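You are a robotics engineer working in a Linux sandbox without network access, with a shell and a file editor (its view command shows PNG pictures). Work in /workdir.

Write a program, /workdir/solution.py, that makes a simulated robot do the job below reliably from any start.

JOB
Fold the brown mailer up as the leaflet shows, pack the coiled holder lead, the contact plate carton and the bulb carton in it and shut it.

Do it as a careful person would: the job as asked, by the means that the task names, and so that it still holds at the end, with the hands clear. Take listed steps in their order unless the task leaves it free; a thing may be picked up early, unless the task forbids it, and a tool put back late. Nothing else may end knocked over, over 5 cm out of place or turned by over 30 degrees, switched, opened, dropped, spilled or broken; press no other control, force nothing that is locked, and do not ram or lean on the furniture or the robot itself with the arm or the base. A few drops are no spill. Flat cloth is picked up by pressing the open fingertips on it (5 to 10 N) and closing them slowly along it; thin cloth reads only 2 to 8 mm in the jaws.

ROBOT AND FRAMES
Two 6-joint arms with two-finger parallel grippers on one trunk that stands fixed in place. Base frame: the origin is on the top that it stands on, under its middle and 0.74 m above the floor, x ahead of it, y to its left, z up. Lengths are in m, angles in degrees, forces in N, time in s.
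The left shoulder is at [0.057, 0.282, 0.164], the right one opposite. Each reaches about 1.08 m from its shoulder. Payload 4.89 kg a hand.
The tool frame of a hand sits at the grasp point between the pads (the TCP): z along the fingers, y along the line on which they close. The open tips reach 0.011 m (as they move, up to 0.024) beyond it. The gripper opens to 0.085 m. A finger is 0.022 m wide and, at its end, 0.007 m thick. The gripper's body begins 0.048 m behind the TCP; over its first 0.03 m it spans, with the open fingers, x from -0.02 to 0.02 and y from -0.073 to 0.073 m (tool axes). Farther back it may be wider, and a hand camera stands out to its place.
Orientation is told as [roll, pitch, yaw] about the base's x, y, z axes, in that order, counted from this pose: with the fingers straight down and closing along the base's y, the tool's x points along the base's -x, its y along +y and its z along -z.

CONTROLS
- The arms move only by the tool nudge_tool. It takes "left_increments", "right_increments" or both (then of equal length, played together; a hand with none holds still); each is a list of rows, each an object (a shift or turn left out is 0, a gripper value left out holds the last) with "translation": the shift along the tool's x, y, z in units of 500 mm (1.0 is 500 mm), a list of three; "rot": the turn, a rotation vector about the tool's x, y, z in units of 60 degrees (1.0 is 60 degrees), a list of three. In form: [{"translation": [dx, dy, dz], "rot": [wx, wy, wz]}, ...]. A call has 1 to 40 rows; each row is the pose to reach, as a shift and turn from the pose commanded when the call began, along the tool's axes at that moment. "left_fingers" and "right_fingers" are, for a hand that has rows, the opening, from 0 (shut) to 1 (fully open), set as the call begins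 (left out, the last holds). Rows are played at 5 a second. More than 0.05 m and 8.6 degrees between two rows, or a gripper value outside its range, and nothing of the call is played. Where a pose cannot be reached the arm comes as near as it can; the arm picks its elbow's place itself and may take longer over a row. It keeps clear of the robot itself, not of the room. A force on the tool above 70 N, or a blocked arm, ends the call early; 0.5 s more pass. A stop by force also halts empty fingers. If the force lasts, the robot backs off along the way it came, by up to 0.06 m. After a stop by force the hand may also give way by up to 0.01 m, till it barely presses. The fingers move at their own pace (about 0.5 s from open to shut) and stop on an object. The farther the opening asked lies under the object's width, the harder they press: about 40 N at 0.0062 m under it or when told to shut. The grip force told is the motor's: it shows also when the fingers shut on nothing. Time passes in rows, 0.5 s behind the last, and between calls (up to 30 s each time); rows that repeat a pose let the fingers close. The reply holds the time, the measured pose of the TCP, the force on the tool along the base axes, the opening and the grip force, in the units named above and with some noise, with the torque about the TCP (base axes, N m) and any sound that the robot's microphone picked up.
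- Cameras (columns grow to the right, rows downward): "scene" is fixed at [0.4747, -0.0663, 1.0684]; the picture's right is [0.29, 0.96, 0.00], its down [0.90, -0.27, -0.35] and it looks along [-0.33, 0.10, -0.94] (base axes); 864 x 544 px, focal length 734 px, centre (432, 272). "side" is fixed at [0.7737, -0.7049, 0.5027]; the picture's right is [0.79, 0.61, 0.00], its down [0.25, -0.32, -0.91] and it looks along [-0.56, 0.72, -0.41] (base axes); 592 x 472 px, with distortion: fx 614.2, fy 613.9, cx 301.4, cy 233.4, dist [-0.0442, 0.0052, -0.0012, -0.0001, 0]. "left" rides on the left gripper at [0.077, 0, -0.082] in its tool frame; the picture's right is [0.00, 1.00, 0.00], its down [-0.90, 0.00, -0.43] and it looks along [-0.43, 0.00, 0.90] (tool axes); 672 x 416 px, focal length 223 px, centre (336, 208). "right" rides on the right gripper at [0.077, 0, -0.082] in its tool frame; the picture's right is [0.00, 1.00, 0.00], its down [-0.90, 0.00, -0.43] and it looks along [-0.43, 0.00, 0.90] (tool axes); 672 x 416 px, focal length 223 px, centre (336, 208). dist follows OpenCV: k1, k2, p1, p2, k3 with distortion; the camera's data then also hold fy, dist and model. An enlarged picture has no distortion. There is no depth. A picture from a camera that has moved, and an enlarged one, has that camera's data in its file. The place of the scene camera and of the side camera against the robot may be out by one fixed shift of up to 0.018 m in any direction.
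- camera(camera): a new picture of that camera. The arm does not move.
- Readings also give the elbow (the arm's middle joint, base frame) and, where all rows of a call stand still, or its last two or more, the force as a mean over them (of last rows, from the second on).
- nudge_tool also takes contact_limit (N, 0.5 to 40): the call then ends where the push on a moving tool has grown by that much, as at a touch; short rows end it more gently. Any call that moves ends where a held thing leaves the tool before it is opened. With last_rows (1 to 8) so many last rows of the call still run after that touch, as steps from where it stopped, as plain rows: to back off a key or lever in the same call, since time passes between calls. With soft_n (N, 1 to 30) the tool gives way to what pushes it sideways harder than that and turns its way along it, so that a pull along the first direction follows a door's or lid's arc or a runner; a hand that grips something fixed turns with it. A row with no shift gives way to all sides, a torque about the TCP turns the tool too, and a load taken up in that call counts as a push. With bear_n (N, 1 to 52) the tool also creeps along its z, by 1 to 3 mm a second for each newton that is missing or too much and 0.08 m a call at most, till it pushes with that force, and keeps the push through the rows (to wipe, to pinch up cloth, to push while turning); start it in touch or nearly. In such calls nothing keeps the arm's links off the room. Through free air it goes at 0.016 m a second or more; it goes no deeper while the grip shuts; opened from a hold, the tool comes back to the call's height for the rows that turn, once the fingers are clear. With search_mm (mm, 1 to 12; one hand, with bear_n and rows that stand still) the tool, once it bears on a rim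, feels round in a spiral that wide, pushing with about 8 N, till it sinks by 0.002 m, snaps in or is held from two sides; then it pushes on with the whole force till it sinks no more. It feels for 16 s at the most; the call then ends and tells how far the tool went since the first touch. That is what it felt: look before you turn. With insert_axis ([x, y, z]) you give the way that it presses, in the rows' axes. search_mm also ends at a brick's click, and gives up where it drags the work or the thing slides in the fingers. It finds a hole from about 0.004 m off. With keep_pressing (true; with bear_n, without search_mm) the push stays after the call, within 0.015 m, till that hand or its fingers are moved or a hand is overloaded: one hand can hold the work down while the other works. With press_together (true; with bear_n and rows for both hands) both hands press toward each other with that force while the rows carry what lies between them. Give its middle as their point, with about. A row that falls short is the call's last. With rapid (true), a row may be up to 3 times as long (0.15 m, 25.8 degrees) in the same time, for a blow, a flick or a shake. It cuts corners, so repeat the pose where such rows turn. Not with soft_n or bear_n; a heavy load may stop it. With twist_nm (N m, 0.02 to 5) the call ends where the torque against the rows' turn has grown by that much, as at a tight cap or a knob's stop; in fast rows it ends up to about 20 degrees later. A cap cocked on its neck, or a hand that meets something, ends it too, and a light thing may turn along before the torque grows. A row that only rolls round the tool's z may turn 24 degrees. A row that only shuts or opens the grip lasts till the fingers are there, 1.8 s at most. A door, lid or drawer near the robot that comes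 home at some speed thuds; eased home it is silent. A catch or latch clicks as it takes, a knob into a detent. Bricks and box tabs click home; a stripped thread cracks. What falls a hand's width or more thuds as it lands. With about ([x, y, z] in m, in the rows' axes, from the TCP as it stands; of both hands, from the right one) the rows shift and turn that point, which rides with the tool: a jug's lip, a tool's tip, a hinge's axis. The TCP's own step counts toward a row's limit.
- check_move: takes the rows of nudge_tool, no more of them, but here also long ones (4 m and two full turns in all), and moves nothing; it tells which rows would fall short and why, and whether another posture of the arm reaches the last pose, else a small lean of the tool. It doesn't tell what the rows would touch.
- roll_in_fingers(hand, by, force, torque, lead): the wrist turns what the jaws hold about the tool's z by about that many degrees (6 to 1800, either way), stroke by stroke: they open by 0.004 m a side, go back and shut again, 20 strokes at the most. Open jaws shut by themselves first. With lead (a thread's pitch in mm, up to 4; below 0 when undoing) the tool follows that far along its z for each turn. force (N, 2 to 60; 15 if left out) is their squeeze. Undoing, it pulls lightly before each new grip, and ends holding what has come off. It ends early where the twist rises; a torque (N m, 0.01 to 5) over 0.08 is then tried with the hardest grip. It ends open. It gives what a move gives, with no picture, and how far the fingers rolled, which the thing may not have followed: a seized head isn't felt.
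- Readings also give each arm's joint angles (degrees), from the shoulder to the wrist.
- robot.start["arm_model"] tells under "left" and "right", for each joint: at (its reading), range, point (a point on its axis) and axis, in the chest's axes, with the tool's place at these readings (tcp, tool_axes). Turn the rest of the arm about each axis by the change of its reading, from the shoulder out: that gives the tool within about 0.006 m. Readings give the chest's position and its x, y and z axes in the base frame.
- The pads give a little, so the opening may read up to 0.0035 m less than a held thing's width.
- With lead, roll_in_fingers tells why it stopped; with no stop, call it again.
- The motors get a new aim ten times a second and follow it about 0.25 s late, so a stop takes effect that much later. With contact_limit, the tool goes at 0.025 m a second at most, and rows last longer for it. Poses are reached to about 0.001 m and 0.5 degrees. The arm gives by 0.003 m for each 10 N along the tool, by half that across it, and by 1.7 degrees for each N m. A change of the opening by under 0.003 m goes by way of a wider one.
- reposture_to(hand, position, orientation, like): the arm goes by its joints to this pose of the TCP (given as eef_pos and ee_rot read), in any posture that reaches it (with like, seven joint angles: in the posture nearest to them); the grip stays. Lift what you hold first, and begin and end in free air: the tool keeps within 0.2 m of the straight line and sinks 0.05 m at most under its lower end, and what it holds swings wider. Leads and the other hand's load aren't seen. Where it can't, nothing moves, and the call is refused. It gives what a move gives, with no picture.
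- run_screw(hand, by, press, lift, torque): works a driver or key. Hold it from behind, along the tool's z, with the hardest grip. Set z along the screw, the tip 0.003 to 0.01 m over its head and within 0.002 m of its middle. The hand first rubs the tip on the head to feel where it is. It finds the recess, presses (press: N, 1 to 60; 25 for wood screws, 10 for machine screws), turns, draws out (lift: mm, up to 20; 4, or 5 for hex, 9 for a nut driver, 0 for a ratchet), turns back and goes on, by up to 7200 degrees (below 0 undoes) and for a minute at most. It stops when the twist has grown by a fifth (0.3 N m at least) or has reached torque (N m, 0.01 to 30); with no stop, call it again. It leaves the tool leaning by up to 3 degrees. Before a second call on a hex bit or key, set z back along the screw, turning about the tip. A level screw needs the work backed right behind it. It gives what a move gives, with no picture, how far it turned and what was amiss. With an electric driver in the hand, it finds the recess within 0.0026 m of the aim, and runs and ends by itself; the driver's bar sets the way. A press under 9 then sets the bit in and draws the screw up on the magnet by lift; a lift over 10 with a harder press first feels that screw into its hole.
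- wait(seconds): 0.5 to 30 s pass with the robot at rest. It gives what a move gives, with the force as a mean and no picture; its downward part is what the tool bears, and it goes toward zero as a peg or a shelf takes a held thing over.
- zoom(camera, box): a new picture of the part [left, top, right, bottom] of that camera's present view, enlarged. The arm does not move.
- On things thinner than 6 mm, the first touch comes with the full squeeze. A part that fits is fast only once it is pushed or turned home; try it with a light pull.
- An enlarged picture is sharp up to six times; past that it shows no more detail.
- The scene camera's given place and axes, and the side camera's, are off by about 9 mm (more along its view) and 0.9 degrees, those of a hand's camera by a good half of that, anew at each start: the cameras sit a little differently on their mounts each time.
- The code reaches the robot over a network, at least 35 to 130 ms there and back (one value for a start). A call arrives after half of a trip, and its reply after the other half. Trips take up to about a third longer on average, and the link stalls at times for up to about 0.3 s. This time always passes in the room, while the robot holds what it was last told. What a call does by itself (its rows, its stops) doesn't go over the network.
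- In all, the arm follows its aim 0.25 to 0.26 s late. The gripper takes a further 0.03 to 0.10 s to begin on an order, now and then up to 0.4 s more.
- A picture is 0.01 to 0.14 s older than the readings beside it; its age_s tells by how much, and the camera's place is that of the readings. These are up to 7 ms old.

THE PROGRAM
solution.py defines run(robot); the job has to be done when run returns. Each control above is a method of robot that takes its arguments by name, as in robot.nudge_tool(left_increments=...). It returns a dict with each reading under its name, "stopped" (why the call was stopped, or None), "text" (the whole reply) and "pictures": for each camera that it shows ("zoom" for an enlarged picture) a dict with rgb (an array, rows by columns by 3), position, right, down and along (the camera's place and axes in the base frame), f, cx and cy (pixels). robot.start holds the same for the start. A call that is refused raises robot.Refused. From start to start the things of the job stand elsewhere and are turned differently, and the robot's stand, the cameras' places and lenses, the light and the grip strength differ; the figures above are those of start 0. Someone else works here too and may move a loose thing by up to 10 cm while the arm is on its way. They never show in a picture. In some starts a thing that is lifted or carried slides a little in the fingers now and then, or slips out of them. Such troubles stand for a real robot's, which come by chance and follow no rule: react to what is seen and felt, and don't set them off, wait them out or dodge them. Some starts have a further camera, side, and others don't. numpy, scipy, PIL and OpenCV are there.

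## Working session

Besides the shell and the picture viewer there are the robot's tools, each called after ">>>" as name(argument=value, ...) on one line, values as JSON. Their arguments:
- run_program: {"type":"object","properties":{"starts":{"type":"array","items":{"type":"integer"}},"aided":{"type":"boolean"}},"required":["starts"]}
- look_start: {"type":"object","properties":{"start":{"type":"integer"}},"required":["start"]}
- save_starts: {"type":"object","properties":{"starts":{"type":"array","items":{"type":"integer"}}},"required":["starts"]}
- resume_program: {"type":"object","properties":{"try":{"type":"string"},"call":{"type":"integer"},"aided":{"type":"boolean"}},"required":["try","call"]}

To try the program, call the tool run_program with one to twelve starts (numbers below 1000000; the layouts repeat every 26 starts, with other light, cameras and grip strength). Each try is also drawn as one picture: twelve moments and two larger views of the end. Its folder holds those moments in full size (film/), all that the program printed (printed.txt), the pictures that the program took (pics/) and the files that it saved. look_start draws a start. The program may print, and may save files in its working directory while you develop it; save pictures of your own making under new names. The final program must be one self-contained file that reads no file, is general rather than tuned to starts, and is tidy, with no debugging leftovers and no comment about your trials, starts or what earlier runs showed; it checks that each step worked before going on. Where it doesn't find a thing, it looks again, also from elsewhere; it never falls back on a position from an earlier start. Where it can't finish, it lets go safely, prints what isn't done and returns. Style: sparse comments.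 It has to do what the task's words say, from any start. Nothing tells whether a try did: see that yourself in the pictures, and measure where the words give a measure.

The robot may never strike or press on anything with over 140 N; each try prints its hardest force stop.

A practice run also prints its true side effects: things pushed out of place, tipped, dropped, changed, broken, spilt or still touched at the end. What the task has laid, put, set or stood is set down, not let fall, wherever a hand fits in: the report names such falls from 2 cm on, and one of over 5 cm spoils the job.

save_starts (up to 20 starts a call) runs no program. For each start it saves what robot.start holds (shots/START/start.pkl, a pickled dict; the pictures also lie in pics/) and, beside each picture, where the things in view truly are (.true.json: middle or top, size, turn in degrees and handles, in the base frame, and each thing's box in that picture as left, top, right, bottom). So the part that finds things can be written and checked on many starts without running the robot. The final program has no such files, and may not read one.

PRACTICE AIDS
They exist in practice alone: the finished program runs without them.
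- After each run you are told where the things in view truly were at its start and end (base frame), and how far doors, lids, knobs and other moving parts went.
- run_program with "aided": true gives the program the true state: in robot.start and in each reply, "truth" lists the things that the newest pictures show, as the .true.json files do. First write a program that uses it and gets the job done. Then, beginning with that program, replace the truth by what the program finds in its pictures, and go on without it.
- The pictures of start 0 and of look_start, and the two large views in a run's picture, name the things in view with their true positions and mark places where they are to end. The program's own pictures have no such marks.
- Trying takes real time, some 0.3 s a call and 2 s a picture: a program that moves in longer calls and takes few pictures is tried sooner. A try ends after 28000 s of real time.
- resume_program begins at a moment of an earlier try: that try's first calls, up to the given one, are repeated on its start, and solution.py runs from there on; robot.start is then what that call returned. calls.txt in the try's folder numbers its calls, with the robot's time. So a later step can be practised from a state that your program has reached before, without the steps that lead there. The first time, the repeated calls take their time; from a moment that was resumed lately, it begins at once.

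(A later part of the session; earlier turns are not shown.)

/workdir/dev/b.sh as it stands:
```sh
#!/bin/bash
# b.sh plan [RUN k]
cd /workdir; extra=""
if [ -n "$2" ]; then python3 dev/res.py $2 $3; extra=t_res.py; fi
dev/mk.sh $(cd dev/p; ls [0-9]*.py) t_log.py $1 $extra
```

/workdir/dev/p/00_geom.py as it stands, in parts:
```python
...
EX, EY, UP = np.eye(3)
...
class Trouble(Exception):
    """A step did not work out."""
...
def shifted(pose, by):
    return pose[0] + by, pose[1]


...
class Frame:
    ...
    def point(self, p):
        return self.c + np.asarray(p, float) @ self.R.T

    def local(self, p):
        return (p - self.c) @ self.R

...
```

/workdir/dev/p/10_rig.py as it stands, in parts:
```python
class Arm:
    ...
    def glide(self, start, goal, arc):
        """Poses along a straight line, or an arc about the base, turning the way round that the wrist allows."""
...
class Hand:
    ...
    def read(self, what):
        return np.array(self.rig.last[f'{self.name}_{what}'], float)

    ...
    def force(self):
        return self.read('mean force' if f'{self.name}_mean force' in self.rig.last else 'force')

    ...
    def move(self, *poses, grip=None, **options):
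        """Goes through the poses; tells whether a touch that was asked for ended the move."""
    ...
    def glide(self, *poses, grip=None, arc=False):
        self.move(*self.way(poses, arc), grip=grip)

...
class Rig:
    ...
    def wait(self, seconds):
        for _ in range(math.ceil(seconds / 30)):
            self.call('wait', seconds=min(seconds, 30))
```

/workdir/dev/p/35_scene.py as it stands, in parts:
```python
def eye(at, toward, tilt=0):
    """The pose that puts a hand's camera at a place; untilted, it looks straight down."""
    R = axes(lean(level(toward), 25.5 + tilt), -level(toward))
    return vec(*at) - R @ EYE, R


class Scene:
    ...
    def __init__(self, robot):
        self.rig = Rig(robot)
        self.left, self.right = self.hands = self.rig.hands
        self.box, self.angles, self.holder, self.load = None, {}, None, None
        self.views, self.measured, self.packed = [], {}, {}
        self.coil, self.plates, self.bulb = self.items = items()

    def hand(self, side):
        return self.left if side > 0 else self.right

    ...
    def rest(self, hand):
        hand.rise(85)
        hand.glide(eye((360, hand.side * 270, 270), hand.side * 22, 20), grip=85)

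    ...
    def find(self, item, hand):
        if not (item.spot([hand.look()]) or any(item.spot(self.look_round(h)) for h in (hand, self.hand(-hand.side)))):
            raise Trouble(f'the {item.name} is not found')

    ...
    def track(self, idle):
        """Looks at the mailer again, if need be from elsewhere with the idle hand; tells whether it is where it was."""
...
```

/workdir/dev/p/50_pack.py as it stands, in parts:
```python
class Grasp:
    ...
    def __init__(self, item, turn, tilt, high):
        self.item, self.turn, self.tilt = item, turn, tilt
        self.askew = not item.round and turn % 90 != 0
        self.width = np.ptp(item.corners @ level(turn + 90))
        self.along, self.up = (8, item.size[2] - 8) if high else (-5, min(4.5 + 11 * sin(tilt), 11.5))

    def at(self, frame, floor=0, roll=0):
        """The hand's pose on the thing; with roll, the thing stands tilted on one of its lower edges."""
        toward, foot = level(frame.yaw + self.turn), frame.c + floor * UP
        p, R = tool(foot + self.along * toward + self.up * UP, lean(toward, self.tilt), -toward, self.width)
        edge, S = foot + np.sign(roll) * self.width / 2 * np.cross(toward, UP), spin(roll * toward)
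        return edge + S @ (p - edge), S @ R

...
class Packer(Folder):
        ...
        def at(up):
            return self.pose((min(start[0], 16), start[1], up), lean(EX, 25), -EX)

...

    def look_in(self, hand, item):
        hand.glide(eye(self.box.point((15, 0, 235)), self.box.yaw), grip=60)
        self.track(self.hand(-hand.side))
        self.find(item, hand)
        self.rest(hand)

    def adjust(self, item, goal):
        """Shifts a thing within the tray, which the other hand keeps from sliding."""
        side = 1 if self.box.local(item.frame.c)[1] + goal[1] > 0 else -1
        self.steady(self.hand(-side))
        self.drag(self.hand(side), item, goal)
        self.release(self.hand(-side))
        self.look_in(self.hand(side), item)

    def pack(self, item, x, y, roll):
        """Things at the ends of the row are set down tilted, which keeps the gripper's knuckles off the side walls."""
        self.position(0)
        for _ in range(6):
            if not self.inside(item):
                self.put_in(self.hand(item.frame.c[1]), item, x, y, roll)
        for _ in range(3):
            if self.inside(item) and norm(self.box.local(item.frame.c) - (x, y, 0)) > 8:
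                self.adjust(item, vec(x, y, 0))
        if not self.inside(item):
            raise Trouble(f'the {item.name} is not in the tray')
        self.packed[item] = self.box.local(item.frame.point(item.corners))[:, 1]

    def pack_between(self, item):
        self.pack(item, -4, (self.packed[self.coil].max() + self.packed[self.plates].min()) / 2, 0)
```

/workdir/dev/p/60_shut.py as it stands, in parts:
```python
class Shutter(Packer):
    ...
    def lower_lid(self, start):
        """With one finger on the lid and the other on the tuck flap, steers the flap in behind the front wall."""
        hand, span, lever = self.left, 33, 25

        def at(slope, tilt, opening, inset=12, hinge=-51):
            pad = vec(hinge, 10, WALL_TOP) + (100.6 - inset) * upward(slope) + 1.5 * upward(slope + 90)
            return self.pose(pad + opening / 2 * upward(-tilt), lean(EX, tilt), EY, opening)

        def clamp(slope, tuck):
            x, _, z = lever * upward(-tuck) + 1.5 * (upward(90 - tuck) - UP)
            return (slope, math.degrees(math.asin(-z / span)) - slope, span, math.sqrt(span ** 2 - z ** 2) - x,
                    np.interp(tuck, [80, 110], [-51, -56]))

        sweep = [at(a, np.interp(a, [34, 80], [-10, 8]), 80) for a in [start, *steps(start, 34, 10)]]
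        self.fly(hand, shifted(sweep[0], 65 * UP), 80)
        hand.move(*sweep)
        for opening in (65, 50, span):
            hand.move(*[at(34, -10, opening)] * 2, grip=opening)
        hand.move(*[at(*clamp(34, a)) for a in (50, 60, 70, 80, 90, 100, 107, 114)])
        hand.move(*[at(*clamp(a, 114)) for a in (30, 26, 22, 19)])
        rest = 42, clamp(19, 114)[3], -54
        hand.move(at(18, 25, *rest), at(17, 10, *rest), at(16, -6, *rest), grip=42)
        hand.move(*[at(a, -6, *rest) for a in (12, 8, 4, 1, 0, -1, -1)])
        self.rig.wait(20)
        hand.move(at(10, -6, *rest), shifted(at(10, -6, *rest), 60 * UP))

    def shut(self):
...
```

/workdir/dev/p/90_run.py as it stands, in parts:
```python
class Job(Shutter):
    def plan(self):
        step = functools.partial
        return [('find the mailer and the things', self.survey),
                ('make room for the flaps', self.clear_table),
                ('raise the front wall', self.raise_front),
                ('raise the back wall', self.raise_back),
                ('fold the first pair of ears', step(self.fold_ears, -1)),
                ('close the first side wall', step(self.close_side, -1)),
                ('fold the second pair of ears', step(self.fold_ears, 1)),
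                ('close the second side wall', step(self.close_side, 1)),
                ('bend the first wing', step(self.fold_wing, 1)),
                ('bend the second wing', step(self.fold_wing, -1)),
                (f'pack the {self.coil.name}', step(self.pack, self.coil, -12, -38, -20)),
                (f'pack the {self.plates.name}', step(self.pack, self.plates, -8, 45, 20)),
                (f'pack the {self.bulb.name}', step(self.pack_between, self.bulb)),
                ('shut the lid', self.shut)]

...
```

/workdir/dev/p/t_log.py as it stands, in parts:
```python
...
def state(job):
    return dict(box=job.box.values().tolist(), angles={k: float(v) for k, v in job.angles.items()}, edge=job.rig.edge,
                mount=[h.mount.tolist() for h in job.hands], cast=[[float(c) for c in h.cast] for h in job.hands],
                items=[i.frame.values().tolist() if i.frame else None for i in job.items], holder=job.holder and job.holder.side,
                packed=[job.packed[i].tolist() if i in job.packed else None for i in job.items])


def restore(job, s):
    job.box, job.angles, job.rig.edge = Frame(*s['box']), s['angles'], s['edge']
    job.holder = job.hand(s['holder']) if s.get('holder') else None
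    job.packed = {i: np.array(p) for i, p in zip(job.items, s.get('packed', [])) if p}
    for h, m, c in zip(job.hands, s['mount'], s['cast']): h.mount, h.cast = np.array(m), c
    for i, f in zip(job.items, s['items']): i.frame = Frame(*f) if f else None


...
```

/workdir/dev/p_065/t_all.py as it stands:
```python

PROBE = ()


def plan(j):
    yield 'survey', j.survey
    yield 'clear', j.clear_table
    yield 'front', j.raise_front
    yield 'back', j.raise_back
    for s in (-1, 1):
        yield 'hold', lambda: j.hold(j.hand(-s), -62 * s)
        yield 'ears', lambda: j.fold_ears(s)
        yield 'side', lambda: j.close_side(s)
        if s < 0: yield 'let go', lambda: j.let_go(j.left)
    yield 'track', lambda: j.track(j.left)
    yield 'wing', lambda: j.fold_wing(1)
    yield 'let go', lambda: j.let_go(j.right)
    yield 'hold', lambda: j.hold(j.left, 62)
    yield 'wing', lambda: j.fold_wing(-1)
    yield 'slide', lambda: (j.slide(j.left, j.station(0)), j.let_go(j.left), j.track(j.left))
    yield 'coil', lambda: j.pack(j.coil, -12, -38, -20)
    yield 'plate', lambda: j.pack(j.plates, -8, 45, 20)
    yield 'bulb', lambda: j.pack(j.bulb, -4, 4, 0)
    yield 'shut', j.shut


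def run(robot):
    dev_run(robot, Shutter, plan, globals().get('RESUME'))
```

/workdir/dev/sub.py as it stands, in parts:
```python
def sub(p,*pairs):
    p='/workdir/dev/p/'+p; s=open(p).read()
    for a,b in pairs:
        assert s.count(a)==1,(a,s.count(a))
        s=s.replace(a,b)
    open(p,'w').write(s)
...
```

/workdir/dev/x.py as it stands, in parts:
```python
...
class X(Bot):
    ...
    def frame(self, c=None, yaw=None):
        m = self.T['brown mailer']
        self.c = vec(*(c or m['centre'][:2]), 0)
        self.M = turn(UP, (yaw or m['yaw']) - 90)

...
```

```bash
cd /workdir; cat dev/mk.sh dev/m.sh dev/res.py dev/sub.py dev/p/t_res.py dev/p/t_lid.py dev/p/t_drag.py dev/p/t_all.py
```

```text
#!/bin/bash
cd /workdir/dev/p; cat "$@" > ../../solution.py; python3 -m py_compile ../../solution.py && echo built
#!/bin/bash
# m.sh RUN [from to]
sed 's/<lambda>\///; s/dev_run\///; s/  */ /g; s/\[ /[/g; s/ \]/]/g; s/(array(//; s/\.,/,/g' /workdir/runs/$1*/moves.txt | awk -v a=${2:-0} -v b=${3:-9999} '{if ($1+0>0) n=$1; if ($1=="#" && $2 ~ /^\[/) n=substr($2,2)+0} n>=a && n<=b' | grep -v 'every row is in reach' | cut -c1-${W:-170}
import pickle,glob,sys
run=sorted(glob.glob('/workdir/runs/%s*'%sys.argv[1]))[0]
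S=pickle.load(open(run+'/dev.pkl','rb'))['states']; s=S[int(sys.argv[2])]
import json,numpy as np
s['model']=json.loads(json.dumps(s['model'],default=lambda a:a.tolist()))
open('/workdir/dev/p/t_res.py','w').write('\nRESUME = '+repr(s)+'\n')
print('resume',run.split('/')[-1],'call',s['n'])
def sub(p,*pairs):
    p='/workdir/dev/p/'+p; s=open(p).read()
    for a,b in pairs:
        assert s.count(a)==1,(a,s.count(a))
        s=s.replace(a,b)
    open(p,'w').write(s)
def between(p,a,b,new):
    p='/workdir/dev/p/'+p; s=open(p).read(); i=s.index(a); k=s.index(b,i) if b else len(s)
    open(p,'w').write(s[:i]+new+s[k:])

RESUME = {'box': [270.0069226598605, 1.1400364812773933, -0.25764633743842436], 'angles': {'front': 87.0, 'back': 83.0, 'lid': 0.0, ('wing', 1): 93.0, ('wing', -1): 93.0, ('front ear', -1): 90.0, ('back ear', -1): 90.0, ('outer', -1): 90.0, ('top', -1): 90.0, ('inner', -1): 90.0, ('front ear', 1): 90.0, ('back ear', 1): 90.0, ('outer', 1): 90.0, ('top', 1): 90.0, ('inner', 1): 90.0}, 'edge': 349.5, 'mount': [[-0.039764085293984446, -2.265796466019514, 7.29265413397716, 0.3694370758249163, -0.018021825914103555, 0.022671094958723655], [1.8486064136949991, -5.744399183140548, 9.098836239001779, 0.7010728387387983, 0.14462914258817217, -0.24035325959276269]], 'cast': [[-0.057143211364746094, 0.019977569580078125], [0.0216062068939209, 0.04127359390258789]], 'items': [[257.20699608895507, -35.45346478666923, 0.0], [261.15444222340966, 48.38415718688889, -0.1329867544419585], [265.87702882912356, 12.319248452915934, -0.8453437740709262]], 'holder': None, 'packed': [[-36.439415327476155, -36.439415327476155, -30.357686616793018, -30.357686616793018, -24.691452824512325, -24.691452824512325, -19.826858419683937, -19.826858419683937, -16.095417471874548, -16.095417471874548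, -13.751421515179633, -13.751421515179633, -12.954610000411485, -12.954610000411485, -13.759284315508268, -13.759284315508268, -16.110607235683304, -16.110607235683304, -19.848339989671533, -19.848339989671533, -24.717762267184074, -24.717762267184074, -30.387030987109238, -30.387030987109238, -36.46979485509368, -36.46979485509368, -42.55152356577682, -42.55152356577682, -48.217757358057504, -48.217757358057504, -53.08235176288589, -53.08235176288589, -56.81379271069528, -56.81379271069528, -59.15778866739021, -59.15778866739021, -59.95460018215835, -59.95460018215835, -59.14992586706157, -59.14992586706157, -56.79860294688652, -56.79860294688652, -53.06087019289831, -53.06087019289831, -48.19144791538577, -48.19144791538577, -42.52217919546059, -42.52217919546059], [63.301685353745626, 63.301685353745626, 31.30186004706175, 31.30186004706175, 31.116820060846432, 31.116820060846432, 63.11664536753031, 63.11664536753031], [24.852079060908416, 24.852079060908416, -3.1464479940050523, -3.1464479940050523, -2.5310234692523674, -2.5310234692523674, 25.4675035856611, 25.4675035856611]], 'n': 355, 'k': 13, 'model': {'left': {'at': [7.57, 8.38, 0.0, 93.8, 102.2, 89.98, 7.6], 'range': [[-170.0, 170.0], [-95.0, 112.0], [0.0, 0.0], [2.0, 164.0], [-66.0, 273.0], [-170.0, 170.0], [-175.0, 175.0]], 'point': [[0.06, 0.42, 0.0], [0.0418, 0.2832, 0.0], [0.0418, 0.2832, 0.0], [0.1205, 0.4049, 0.4205], [0.5003, 0.3545, 0.3378], [0.4836, 0.2286, 0.3378], [0.5828, 0.2154, 0.2379]], 'axis': [[0.0, 0.0, -1.0], [0.1317, 0.9913, 0.0], [0.0, 0.0, 0.0], [0.1317, 0.9913, 0.0], [-0.1317, -0.9913, 0.0], [0.9913, -0.1317, 0.0005], [-0.0004, 0.0004, 1.0]], 'slides': [False, False, False, False, False, False, False], 'tcp': [0.5828, 0.2153, 0.0958], 'tool_axes': [[-1.0, -0.0006, -0.0004], [-0.0006, 1.0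, -0.0004], [0.0004, -0.0004, -1.0]]}, 'right': {'at': [-2.96, 1.4, 0.0, 89.44, 90.84, 90.0, -2.98], 'range': [[-170.0, 170.0], [-95.0, 112.0], [0.0, 0.0], [2.0, 164.0], [-66.0, 273.0], [-170.0, 170.0], [-175.0, 175.0]], 'point': [[0.06, -0.42, 0.0], [0.0671, -0.2822, 0.0], [0.0671, -0.2822, 0.0], [0.0707, -0.4135, 0.4249], [0.4622, -0.4338, 0.4192], [0.4687, -0.307, 0.4192], [0.5686, -0.3121, 0.3192]], 'axis': [[0.0, 0.0, 1.0], [0.0517, 0.9987, 0.0], [0.0, 0.0, 0.0], [0.0517, 0.9987, 0.0], [-0.0517, -0.9987, 0.0], [-0.9987, 0.0517, 0.0], [0.0, 0.0, -1.0]], 'slides': [False, False, False, False, False, False, False], 'tcp': [0.5686, -0.3121, 0.1771], 'tool_axes': [[-1.0, -0.0003, 0.0], [-0.0003, 1.0, 0.0], [0.0, 0.0, -1.0]]}}}
PROBE = ('step',)
PROBE_CAMS = ('side', 'scene', 'left')
def dev_plan(job):
    def step():
        self = job; hand, span, lever = self.left, 33, 25
        job.box = Frame(269, 0.6, 0.2)
        def at(slope, tilt, opening, inset=12, hinge=-51):
            pad = vec(hinge, 10, WALL_TOP) + (100.6 - inset) * upward(slope) + 1.5 * upward(slope + 90)
            return self.pose(pad + opening / 2 * upward(-tilt), lean(EX, tilt), EY, opening)
        def clamp(slope, tuck):
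            x, _, z = lever * upward(-tuck) + 1.5 * (upward(90 - tuck) - UP)
            return (slope, math.degrees(math.asin(-z / span)) - slope, span, math.sqrt(span ** 2 - z ** 2) - x, np.interp(tuck, [80, 110], [-51, -56]))
        rest = 42, clamp(19, 114)[3], -54
        for a in (16, 14, 12, 10, 8, 4, 1, -1):
            hand.move(at(a, -6, *rest), at(a, -6, *rest))
        hand.move(at(10, -6, *rest))
        hand.move(shifted(at(10, -6, *rest), 60 * UP))
    return [('lid', step)]
PROBE = ()
def dev_plan(job):
    def drag(item, dx, dy, force, opening=0, tilt=15):
        def step():
            hand = job.right if item is job.coil else job.left
            job.look_in(hand, item)
            job.rest(hand); job.steady(job.hand(-hand.side))
            p = job.box.local(item.frame.c) + (CARD + item.size[2] + 11 * sin(tilt)) * UP
            at = lambda q: job.pose(q, lean(EX, tilt), -EX, opening)
            hand.glide(backed(at(p), 110), grip=opening); hand.move(at(p + 25 * UP))
            hand.move(*[at(p + u * UP) for u in (10, 6, 4, 2, 0, -2, -4, -6, -8, -10)], contact_limit=2)
            t = hand.pose()
            hand.press(t, force)
            t = hand.aim
            for k in (1, 2, 3):
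                hand.move(*[shifted(t, job.box.R @ vec(dx, dy, 0) * (k - 1 + s) / 3) for s in (0.33, 0.66, 1, 1)])
            hand.move(backed(hand.pose(), 60))
            job.release(job.hand(-hand.side))
            job.look_in(hand, item)
            job.rest(hand)
        return 'drag', step
    P = job.plan()
    job.coil.frame = Frame(272, -26, 0)
    return [drag(job.coil, -15, -9, 5), P[12], drag(job.plates, 15, 0, 5), drag(job.plates, 0, -15, 5), drag(job.plates, -15, 15, 5, 16)]
PROBE = ()
```

```bash
cd /workdir; python3 - <<'E'
exec(open('dev/sub.py').read())
sub('50_pack.py',
 ("(8, item.size[2] - 8) if high", "(8, item.size[2] - 6) if high"),
 ("""    def look_in(self, hand, item):
        hand.glide(eye(self.box.point((15, 0, 235)), self.box.yaw), grip=60)
        self.track(self.hand(-hand.side))
        self.find(item, hand)
        self.rest(hand)
""", """    def look_in(self, hand, *things):
        hand.glide(eye(self.box.point((15, 0, 235)), self.box.yaw), grip=60)
        self.track(self.hand(-hand.side))
        for item in things:
            self.find(item, hand)
            self.spans[item] = self.box.local(item.frame.point(item.corners))[:, 1]
        self.rest(hand)
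"""),
 ("""        self.packed[item] = self.box.local(item.frame.point(item.corners))[:, 1]

    def pack_between(self, item):
        self.pack(item, -4, (self.packed[self.coil].max() + self.packed[self.plates].min()) / 2, 0)
""", """
    def pack_between(self, item):
        \"\"\"Close to the coil, which is low enough for a finger to open above it.\"\"\"
        low, high = self.spans[self.coil].max(), self.spans[self.plates].min()
        self.pack(item, -4, min(low + 17, (low + high) / 2), 0)

    def clear_sides(self):
        \"\"\"Keeps a strip along each side wall free for the lid's wings.\"\"\"
        self.look_in(self.left, *self.items)
        for _ in range(4):
            if not all(map(self.inside, self.items)):
                raise Trouble('a thing has left the tray')
            item = max(self.items, key=lambda i: np.abs(self.spans[i]).max())
            out = max(self.spans[item], key=abs)
            if abs(out) < 65:
                return
            self.adjust(item, self.box.local(item.frame.c) + (math.copysign(59, out) - out) * EY)
        raise Trouble('the things leave no room for the wings')
"""))
sub('35_scene.py', ("self.measured, self.packed = [], {}, {}", "self.measured, self.spans = [], {}, {}"))
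sub('90_run.py', ("self.plates, -8, 45, 20)", "self.plates, -8, 44, 20)"),
 ("""                ('shut the lid', self.shut)]""", """                ('make room for the wings', self.clear_sides),
                ('shut the lid', self.shut)]"""))
sub('60_shut.py', ("""        self.rig.wait(20)
        hand.move(at(10, -6, *rest), shifted(at(10, -6, *rest), 60 * UP))
""", """        self.angles['lid'] = 45
        if hand.force()[2] > 7:
            raise Trouble('the lid does not go down')
        self.rig.wait(20)
        hand.move(at(10, -6, *rest), shifted(at(10, -6, *rest), 60 * UP))
"""))
sub('t_log.py', ("packed=[job.packed[i].tolist() if i in job.packed else None", "packed=[job.spans[i].tolist() if i in job.spans else None"), ("    job.packed = {", "    job.spans = {"))
E
grep -n "packed" dev/p/[0-9]*.py; for r in runs/06[5-9]* runs/072*; do grep -H "lower_lid" $r/moves.txt | tail -3 | head -2 | sed 's/  */ /g; s/runs.//; s/moves.txt//' | cut -c1-150; done
```

```text
dev/p/30_vision.py:185:    """A thing to be packed: its size, its colour and, once seen, its frame."""
dev/p/35_scene.py:10:    """What is known of the mailer and the things to be packed, and the looking that keeps it true."""
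dev/p/90_run.py:45:    print(f'Not done: {", ".join(what for what, _ in plan)}.' if plan else 'The mailer is folded, packed and shut.')
065_start11/:356 shut/lower_lid l [35.8 9.8 59. ] F[ 0.2 -0.8 2.5] o42.4 g0 r [ 6.9 -88.1 56.1] F[-1.9 0.7 16.2] o60.8 g4
065_start11/:357 shut/lower_lid r [ 7. -88.2 56.1] F[-1.3 0.4 15.5] o60.8 g4
065_start2/:323 shut/lower_lid l [37.7 9.1 59.4] F[1.3 0.8 2.5] o42.5 g0 r [ 6.1 -86.3 56.4] F[-0.8 0.7 16.8] o61.8 g5
065_start2/:324 shut/lower_lid r [ 6.2 -86.3 56.3] F[-1.4 -0.3 16.6] o61.8 g5
065_start23/:362 shut/lower_lid l [37.3 9.1 58.6] F[-0.4 -0.1 1.3] o41.9 g0 r [ 5.8 -86.5 56. ] F[-1.7 -0.8 14.6] o61.1 g4
065_start23/:363 shut/lower_lid r [ 5.8 -86.5 56. ] F[-1.4 -0.5 14.6] o61.1 g4
066_start0/:452 shut/lower_lid l [37.8 8.6 59. ] F[-0.5 -0.5 2.7] o42.0 g0 r [ 4.7 -87.4 55.5] F[-2. -0.7 16.2] o60.7 g5
066_start0/:453 shut/lower_lid r [ 4.7 -87.4 55.5] F[-1.3 -0.5 17.2] o60.7 g5
066_start3/:403 shut/lower_lid l [36.9 10.8 59.6] F[-0.3 -0. 1.5] o42.6 g0 r [ 6.4 -87.2 55.8] F[-0.8 -0.1 16.8] o61.3 g4
066_start3/:404 shut/lower_lid r [ 6.5 -87.2 55.7] F[-1.5 -0.2 16.4] o61.3 g5
066_start6/:362 shut/lower_lid l [37.4 9.7 58.9] F[0.2 0.1 1.8] o42.7 g0 r [ 5.5 -86.8 56. ] F[-0.8 0.5 16.3] o61.6 g5
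066_start6/:363 shut/lower_lid r [ 5.6 -86.9 56. ] F[-1.1 0.1 15.8] o61.6 g4
066_start8/:417 shut/lower_lid l [37. 9.9 58.7] F[ 0.7 -0.8 2.1] o42.0 g0 r [ 6.3 -86.4 56. ] F[-0.6 0.2 16.7] o60.7 g5
066_start8/:418 shut/lower_lid r [ 6.3 -86.4 55.9] F[-0.8 -0.1 16.2] o60.7 g4
067_start1/:387 shut/lower_lid l [37.1 10.4 58.8] F[-0.5 -0.9 2.4] o42.0 g0 r [ 6.5 -87.7 56.2] F[-1.9 -0.4 17.6] o62.0 g5
067_start1/:388 shut/lower_lid r [ 6.6 -87.7 56.2] F[-1.7 -0.2 17.4] o62.0 g5
067_start10/:398 shut/lower_lid l [36.7 8.3 59. ] F[ 1.1 -0.6 1.5] o42.3 g0 r [ 5.5 -87.2 56.4] F[-0.9 0.2 15.1] o61.7 g4
067_start10/:399 shut/lower_lid r [ 5.5 -87.2 56.3] F[-1.6 -0.5 15. ] o61.7 g4
067_start13/:380 shut/lower_lid l [37.4 11.9 58.9] F[ 1. -1.4 1.2] o42.2 g0 r [ 7. -87. 56.1] F[-2.5 0. 16.7] o61.6 g5
067_start13/:381 shut/lower_lid r [ 7.1 -87.1 56. ] F[-1.7 0.1 16.9] o61.6 g5
067_start15/:425 shut/lower_lid l [37.4 11.1 59.2] F[0.8 0.4 1.9] o41.8 g0 r [ 5.5 -87.5 56.3] F[-1.1 0.4 13.9] o61.9 g4
067_start15/:426 shut/lower_lid r [ 5.6 -87.6 56.2] F[-1.3 0.1 14.1] o61.9 g4
067_start4/:395 shut/lower_lid l [37.3 9.4 59.1] F[-0.5 0. 1. ] o42.0 g0 r [ 7.1 -87.3 55.4] F[-1.4 -0.5 16.4] o60.0 g4
067_start4/:396 shut/lower_lid r [ 7.1 -87.3 55.4] F[-1.1 -0.2 15.7] o60.0 g4
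067_start7/:381 shut/lower_lid l [36.4 9.6 58.8] F[ 1.1 -0.1 1.6] o41.8 g0 r [ 6. -86. 56.2] F[-0.9 -1.2 18.7] o61.5 g6
067_start7/:382 shut/lower_lid r [ 6. -86. 56.2] F[-1.5 -1. 18.8] o61.5 g6
068_start12/:400 shut/lower_lid l [36.8 10.9 59. ] F[0.7 0.1 1.4] o42.3 g0 r [ 6.9 -87.4 54.9] F[-1.2 -1.3 18. ] o61.1 g5
068_start12/:401 shut/lower_lid r [ 6.9 -87.4 54.9] F[-0.7 -0.9 18.1] o61.1 g5
068_start5/:351 shut/lower_lid l [36.6 9.9 58.2] F[-1.1 0.1 1.6] o41.7 g0 r [ 6.3 -88.7 56. ] F[-1.3 -0.3 15.7] o61.7 g5
068_start5/:352 shut/lower_lid r [ 6.3 -88.7 55.9] F[-1.2 -0.7 16.7] o61.7 g5
068_start9/:397 shut/lower_lid l [36.8 9. 58.2] F[0.4 0.1 2.7] o41.9 g0 r [ 6.6 -86.6 56.2] F[-1.6 -0.4 15.7] o61.6 g5
068_start9/:398 shut/lower_lid r [ 6.7 -86.7 56.2] F[-1.6 -0. 16.5] o61.6 g5
072_start14/:425 shut/lower_lid l [37.2 10.7 58.8] F[0.3 0.5 2.6] o42.2 g0 r [ 4.8 -86.6 56.2] F[-0.7 -0.5 15.5] o63.3 g5
072_start14/:426 shut/lower_lid r [ 4.8 -86.6 56.2] F[-0.8 -0.7 15.5] o63.3 g5
072_start16/:378 shut/lower_lid l [37.9 9.8 61.7] F[ 1.8 -0.1 6.7] o47.1 g5 r [ 6.2 -87.4 55.4] F[ 1.5 -0.7 12.2] o62.1 g4
072_start16/:379 shut/lower_lid l [34.4 10.4 87.3] F[-0.1 0. 0.6] o42.9 g0
072_start17/:396 shut/lower_lid l [36. 9.4 58. ] F[ 0.2 -0.7 2.7] o42.6 g0 r [ 5.8 -85.5 56.3] F[-2.3 -0.8 15.9] o61.6 g5
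072_start17/:397 shut/lower_lid r [ 6. -85.5 56.3] F[-1.6 -0.6 16.1] o62.1 g5
072_start19/:367 shut/lower_lid l [37.7 9.4 60.9] F[0.2 0.2 1.4] o41.9 g0 r [ 6.3 -86.4 56.3] F[-1.3 -0.3 18.5] o62.1 g6
072_start19/:368 shut/lower_lid r [ 6.5 -86.4 56.3] F[-1.7 -0.7 17.6] o62.1 g5
072_start20/:415 shut/lower_lid l [37.2 10.4 58.9] F[ 0.4 -0.1 1.6] o42.4 g0 r [ 5.7 -88.3 54.8] F[-0.1 -0.2 13.5] o62.0 g4
072_start20/:416 shut/lower_lid r [ 5.8 -88.4 54.8] F[-0.8 -0.2 13.8] o62.0 g4
072_start21/:358 shut/lower_lid l [37.4 10.9 58.6] F[ 0.4 -0.3 3.1] o42.8 g0 r [ 6.1 -87.5 55.3] F[-1.3 -1.2 17.6] o61.2 g5
072_start21/:359 shut/lower_lid r [ 6.1 -87.5 55.3] F[-0.9 -0.7 17.1] o61.2 g6grep: runs/069_start14/moves.txt: No such file or directory
```

```bash
cd /workdir; W=200 dev/m.sh 072_start16 370 384; W=220 dev/m.sh 073 0 999 | head -30
```

```text
370 shut/lower_lid l [61. 10.1 114.1] F[-1.5 0.6 1.5] o81.1 g1 r [5.9 -86.9 56.2] F[-0.6 0.4 15.6] o61.5 g4
371 shut/lower_lid l [53.6 9.7 113.9] F[-1.1 -0.9 1.2] o65.3 g1 r [5.9 -86.9 56.2] F[-1.4 -0.1 15.9] o61.5 g5
372 shut/lower_lid l [46.5 9.6 112.] F[-0.7 -0.1 0.6] o51.1 g1 r [5.9 -86.9 56.2] F[-0.9 -0.9 15.6] o61.5 g5
373 shut/lower_lid l [38.2 10.7 110.1] F[-0.1 0. 1.9] o33.1 g0 r [5.9 -86.9 56.2] F[-1.8 -0.2 15.3] o61.5 g5
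374 shut/lower_lid l [18.3 9.7 93.1] F[4.7 -1.4 3.6] o33.7 g2 r [5.9 -86.8 56.2] F[-1.1 -1.1 16.3] o61.5 g5
375 shut/lower_lid l [25.5 9.6 72.7] F[3. -0.6 2.1] o33.8 g2 r [5.8 -86.8 56.2] F[-1.1 0.1 16.4] o61.5 g5
376 shut/lower_lid l [33.8 9.4 79.1] F[-0. -0.6 0.7] o41.4 g0 r [5.9 -86.8 56.2] F[-1.4 -0.4 15.7] o61.5 g5
377 shut/lower_lid l [38.2 9.5 63.5] F[0.5 2. 11.9] o46.8 g8 r [6.6 -87.4 55.4] F[2.5 0.3 11.6] o61.0 g3
378 shut/lower_lid l [37.9 9.8 61.7] F[1.8 -0.1 6.7] o47.1 g5 r [6.2 -87.4 55.4] F[1.5 -0.7 12.2] o62.1 g4
# [379] STOP stopped in row 3 (left hand): the held thing left the tool; the commanded pose is now the 
379 shut/lower_lid l [34.4 10.4 87.3] F[-0.1 0. 0.6] o42.9 g0
380 shut/lower_lid l [36.4 9.7 132.5] F[-0.2 0.5 -0.3] o42.4 g0
381 shut/rest l [80.7 265.2 149.] F[0.1 0.3 -0.3] o85.2 g0
382 shut/release r [4.9 -109.4 121.9] F[-0.3 0.5 0.5] o60.1 g0
383 release/rest r [78.8 -266.1 149.2] F[0.1 -0. 0.6] o84.8 g0
#== 0 lid at call 376
377 logged/step l [33.2 10.1 79.2] F[0.1 1.1 0.] o41.9 g0 r [5.6 -86.8 56.2] F[-1. -1.3 15.3] o61.4 g4 | [0.27, 0.001, 0.002] B=86 F=89 lbe=90 lfe=90 li=91 lw=95 lo=90 lt=88 lid=78 rbe=89 ri=88 rw=95 ro=90 rt=92 tuck fla
381 logged/step l [34.9 10.3 77.1] F[-0.3 -1.6 1.3] o41.9 g1 r [5.6 -86.8 56.2] F[-1.3 -0.5 15.2] o61.4 g5 | [0.27, 0.001, 0.002] B=86 F=89 lfe=90 li=91 lw=95 lo=90 lt=88 lid=80 rbe=89 rfe=89 ri=88 rw=95 ro=90 rt=92 tuck
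385 logged/step l [35.2 10.3 76.6] F[-0.5 0.3 5.5] o41.9 g1 r [5.6 -86.8 56.2] F[-0.9 -0.6 15.8] o61.4 g5 | [0.27, 0.001, 0.002] B=86 F=89 lfe=90 li=91 lw=95 lo=90 lt=88 lid=80 rbe=89 rfe=89 ri=88 rw=95 ro=90 rt=92 tuck 
389 logged/step l [35.4 10.3 76.] F[-2.3 1.5 9.9] o42.8 g2 r [5.6 -86.8 56.2] F[-0.8 0.4 16.3] o61.4 g4 | [0.27, 0.001, 0.002] B=87 F=89 lfe=90 li=91 lw=95 lo=90 lt=88 lid=80 rbe=89 ri=88 rw=95 ro=90 rt=92 tuck flap=95
393 logged/step l [35.7 10.3 75.1] F[-4. 3.1 13.1] o44.2 g3 r [5.8 -86.9 56.2] F[-0.1 0.3 14.8] o61.4 g5 | [0.27, 0.001, 0.002] B=88 F=89 li=91 lw=95 lo=90 lt=88 lid=79 rbe=89 ri=88 rw=96 ro=90 rt=92 tuck flap=96
397 logged/step l [33.9 10.1 70.9] F[-8.6 1.7 15.7] o47.7 g7 r [5.9 -86.9 56.2] F[-0.2 0.3 15.3] o61.4 g5 | [0.27, 0.001, 0.002] B=91 F=89 li=91 lw=95 lo=90 lt=88 lid=76 ri=88 rw=96 ro=90 rt=92 tuck flap=100
# [401] STOP stopped in row 2 (right hand): the held thing left the tool; the commanded pose is now the
401 logged/step l [37.4 10. 68.] F[-0.5 -0.5 5.4] o45.1 g2 | [0.276, 0.003, 0.002] B=91 F=89 li=91 lw=95 lo=90 lt=88 lid=76 ri=88 rw=97 ro=90 rt=92 tuck flap=100
405 logged/step l [37.6 10.4 62.9] F[1.6 -1.4 7.5] o47.3 g5 | [0.276, 0.003, 0.002] B=91 F=89 li=91 lw=95 lo=90 lt=88 lid=76 ri=88 rw=97 ro=90 rt=92 tuck flap=100
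409 logged/step l [37.6 10.5 60.7] F[2.4 -1.3 7.] o46.9 g5 | [0.276, 0.003, 0.002] B=90 F=89 li=91 lw=95 lo=90 lt=88 lid=77 ri=88 rw=98 ro=90 rt=92 tuck flap=99
# [413] STOP stopped in row 1 (left hand): the held thing left the tool; the commanded pose is now the 
413 logged/step l [35.7 9.9 71.] F[0.4 -0.2 1.8] o45.0 g0 | [0.274, 0.003, 0.002] B=90 F=89 li=91 lw=95 lo=90 lt=88 lid=77 ri=88 rw=95 ro=90 rt=92 tuck flap=99
417 logged/step l [35.7 9.7 72.7] F[0.1 -0.3 0.9] o43.6 g0 | [0.274, 0.003, 0.002] B=90 F=89 li=91 lw=95 lo=90 lt=88 lid=78 ri=88 rw=95 ro=90 rt=92 tuck flap=99
421 logged/step l [34.8 10.4 132.3] F[-0.6 0.1 -0.8] o42.4 g0 | [0.274, 0.003, 0.002] B=90 F=89 li=91 lw=95 lo=90 lt=88 lid=78 ri=88 rw=95 ro=90 rt=92 tuck flap=99
#END B=90 F=89 li=91 lw=95 lo=90 lt=88 lid=78 ri=88 rw=95 ro=90 rt=92 tuck flap=99
```

```bash
cd /workdir; python3 - <<'E'
exec(open('dev/sub.py').read())
sub('60_shut.py', ("hand.force()[2] > 7", "hand.force()[2] > 6"))
E
dev/b.sh t_all.py
```

```text
built
```

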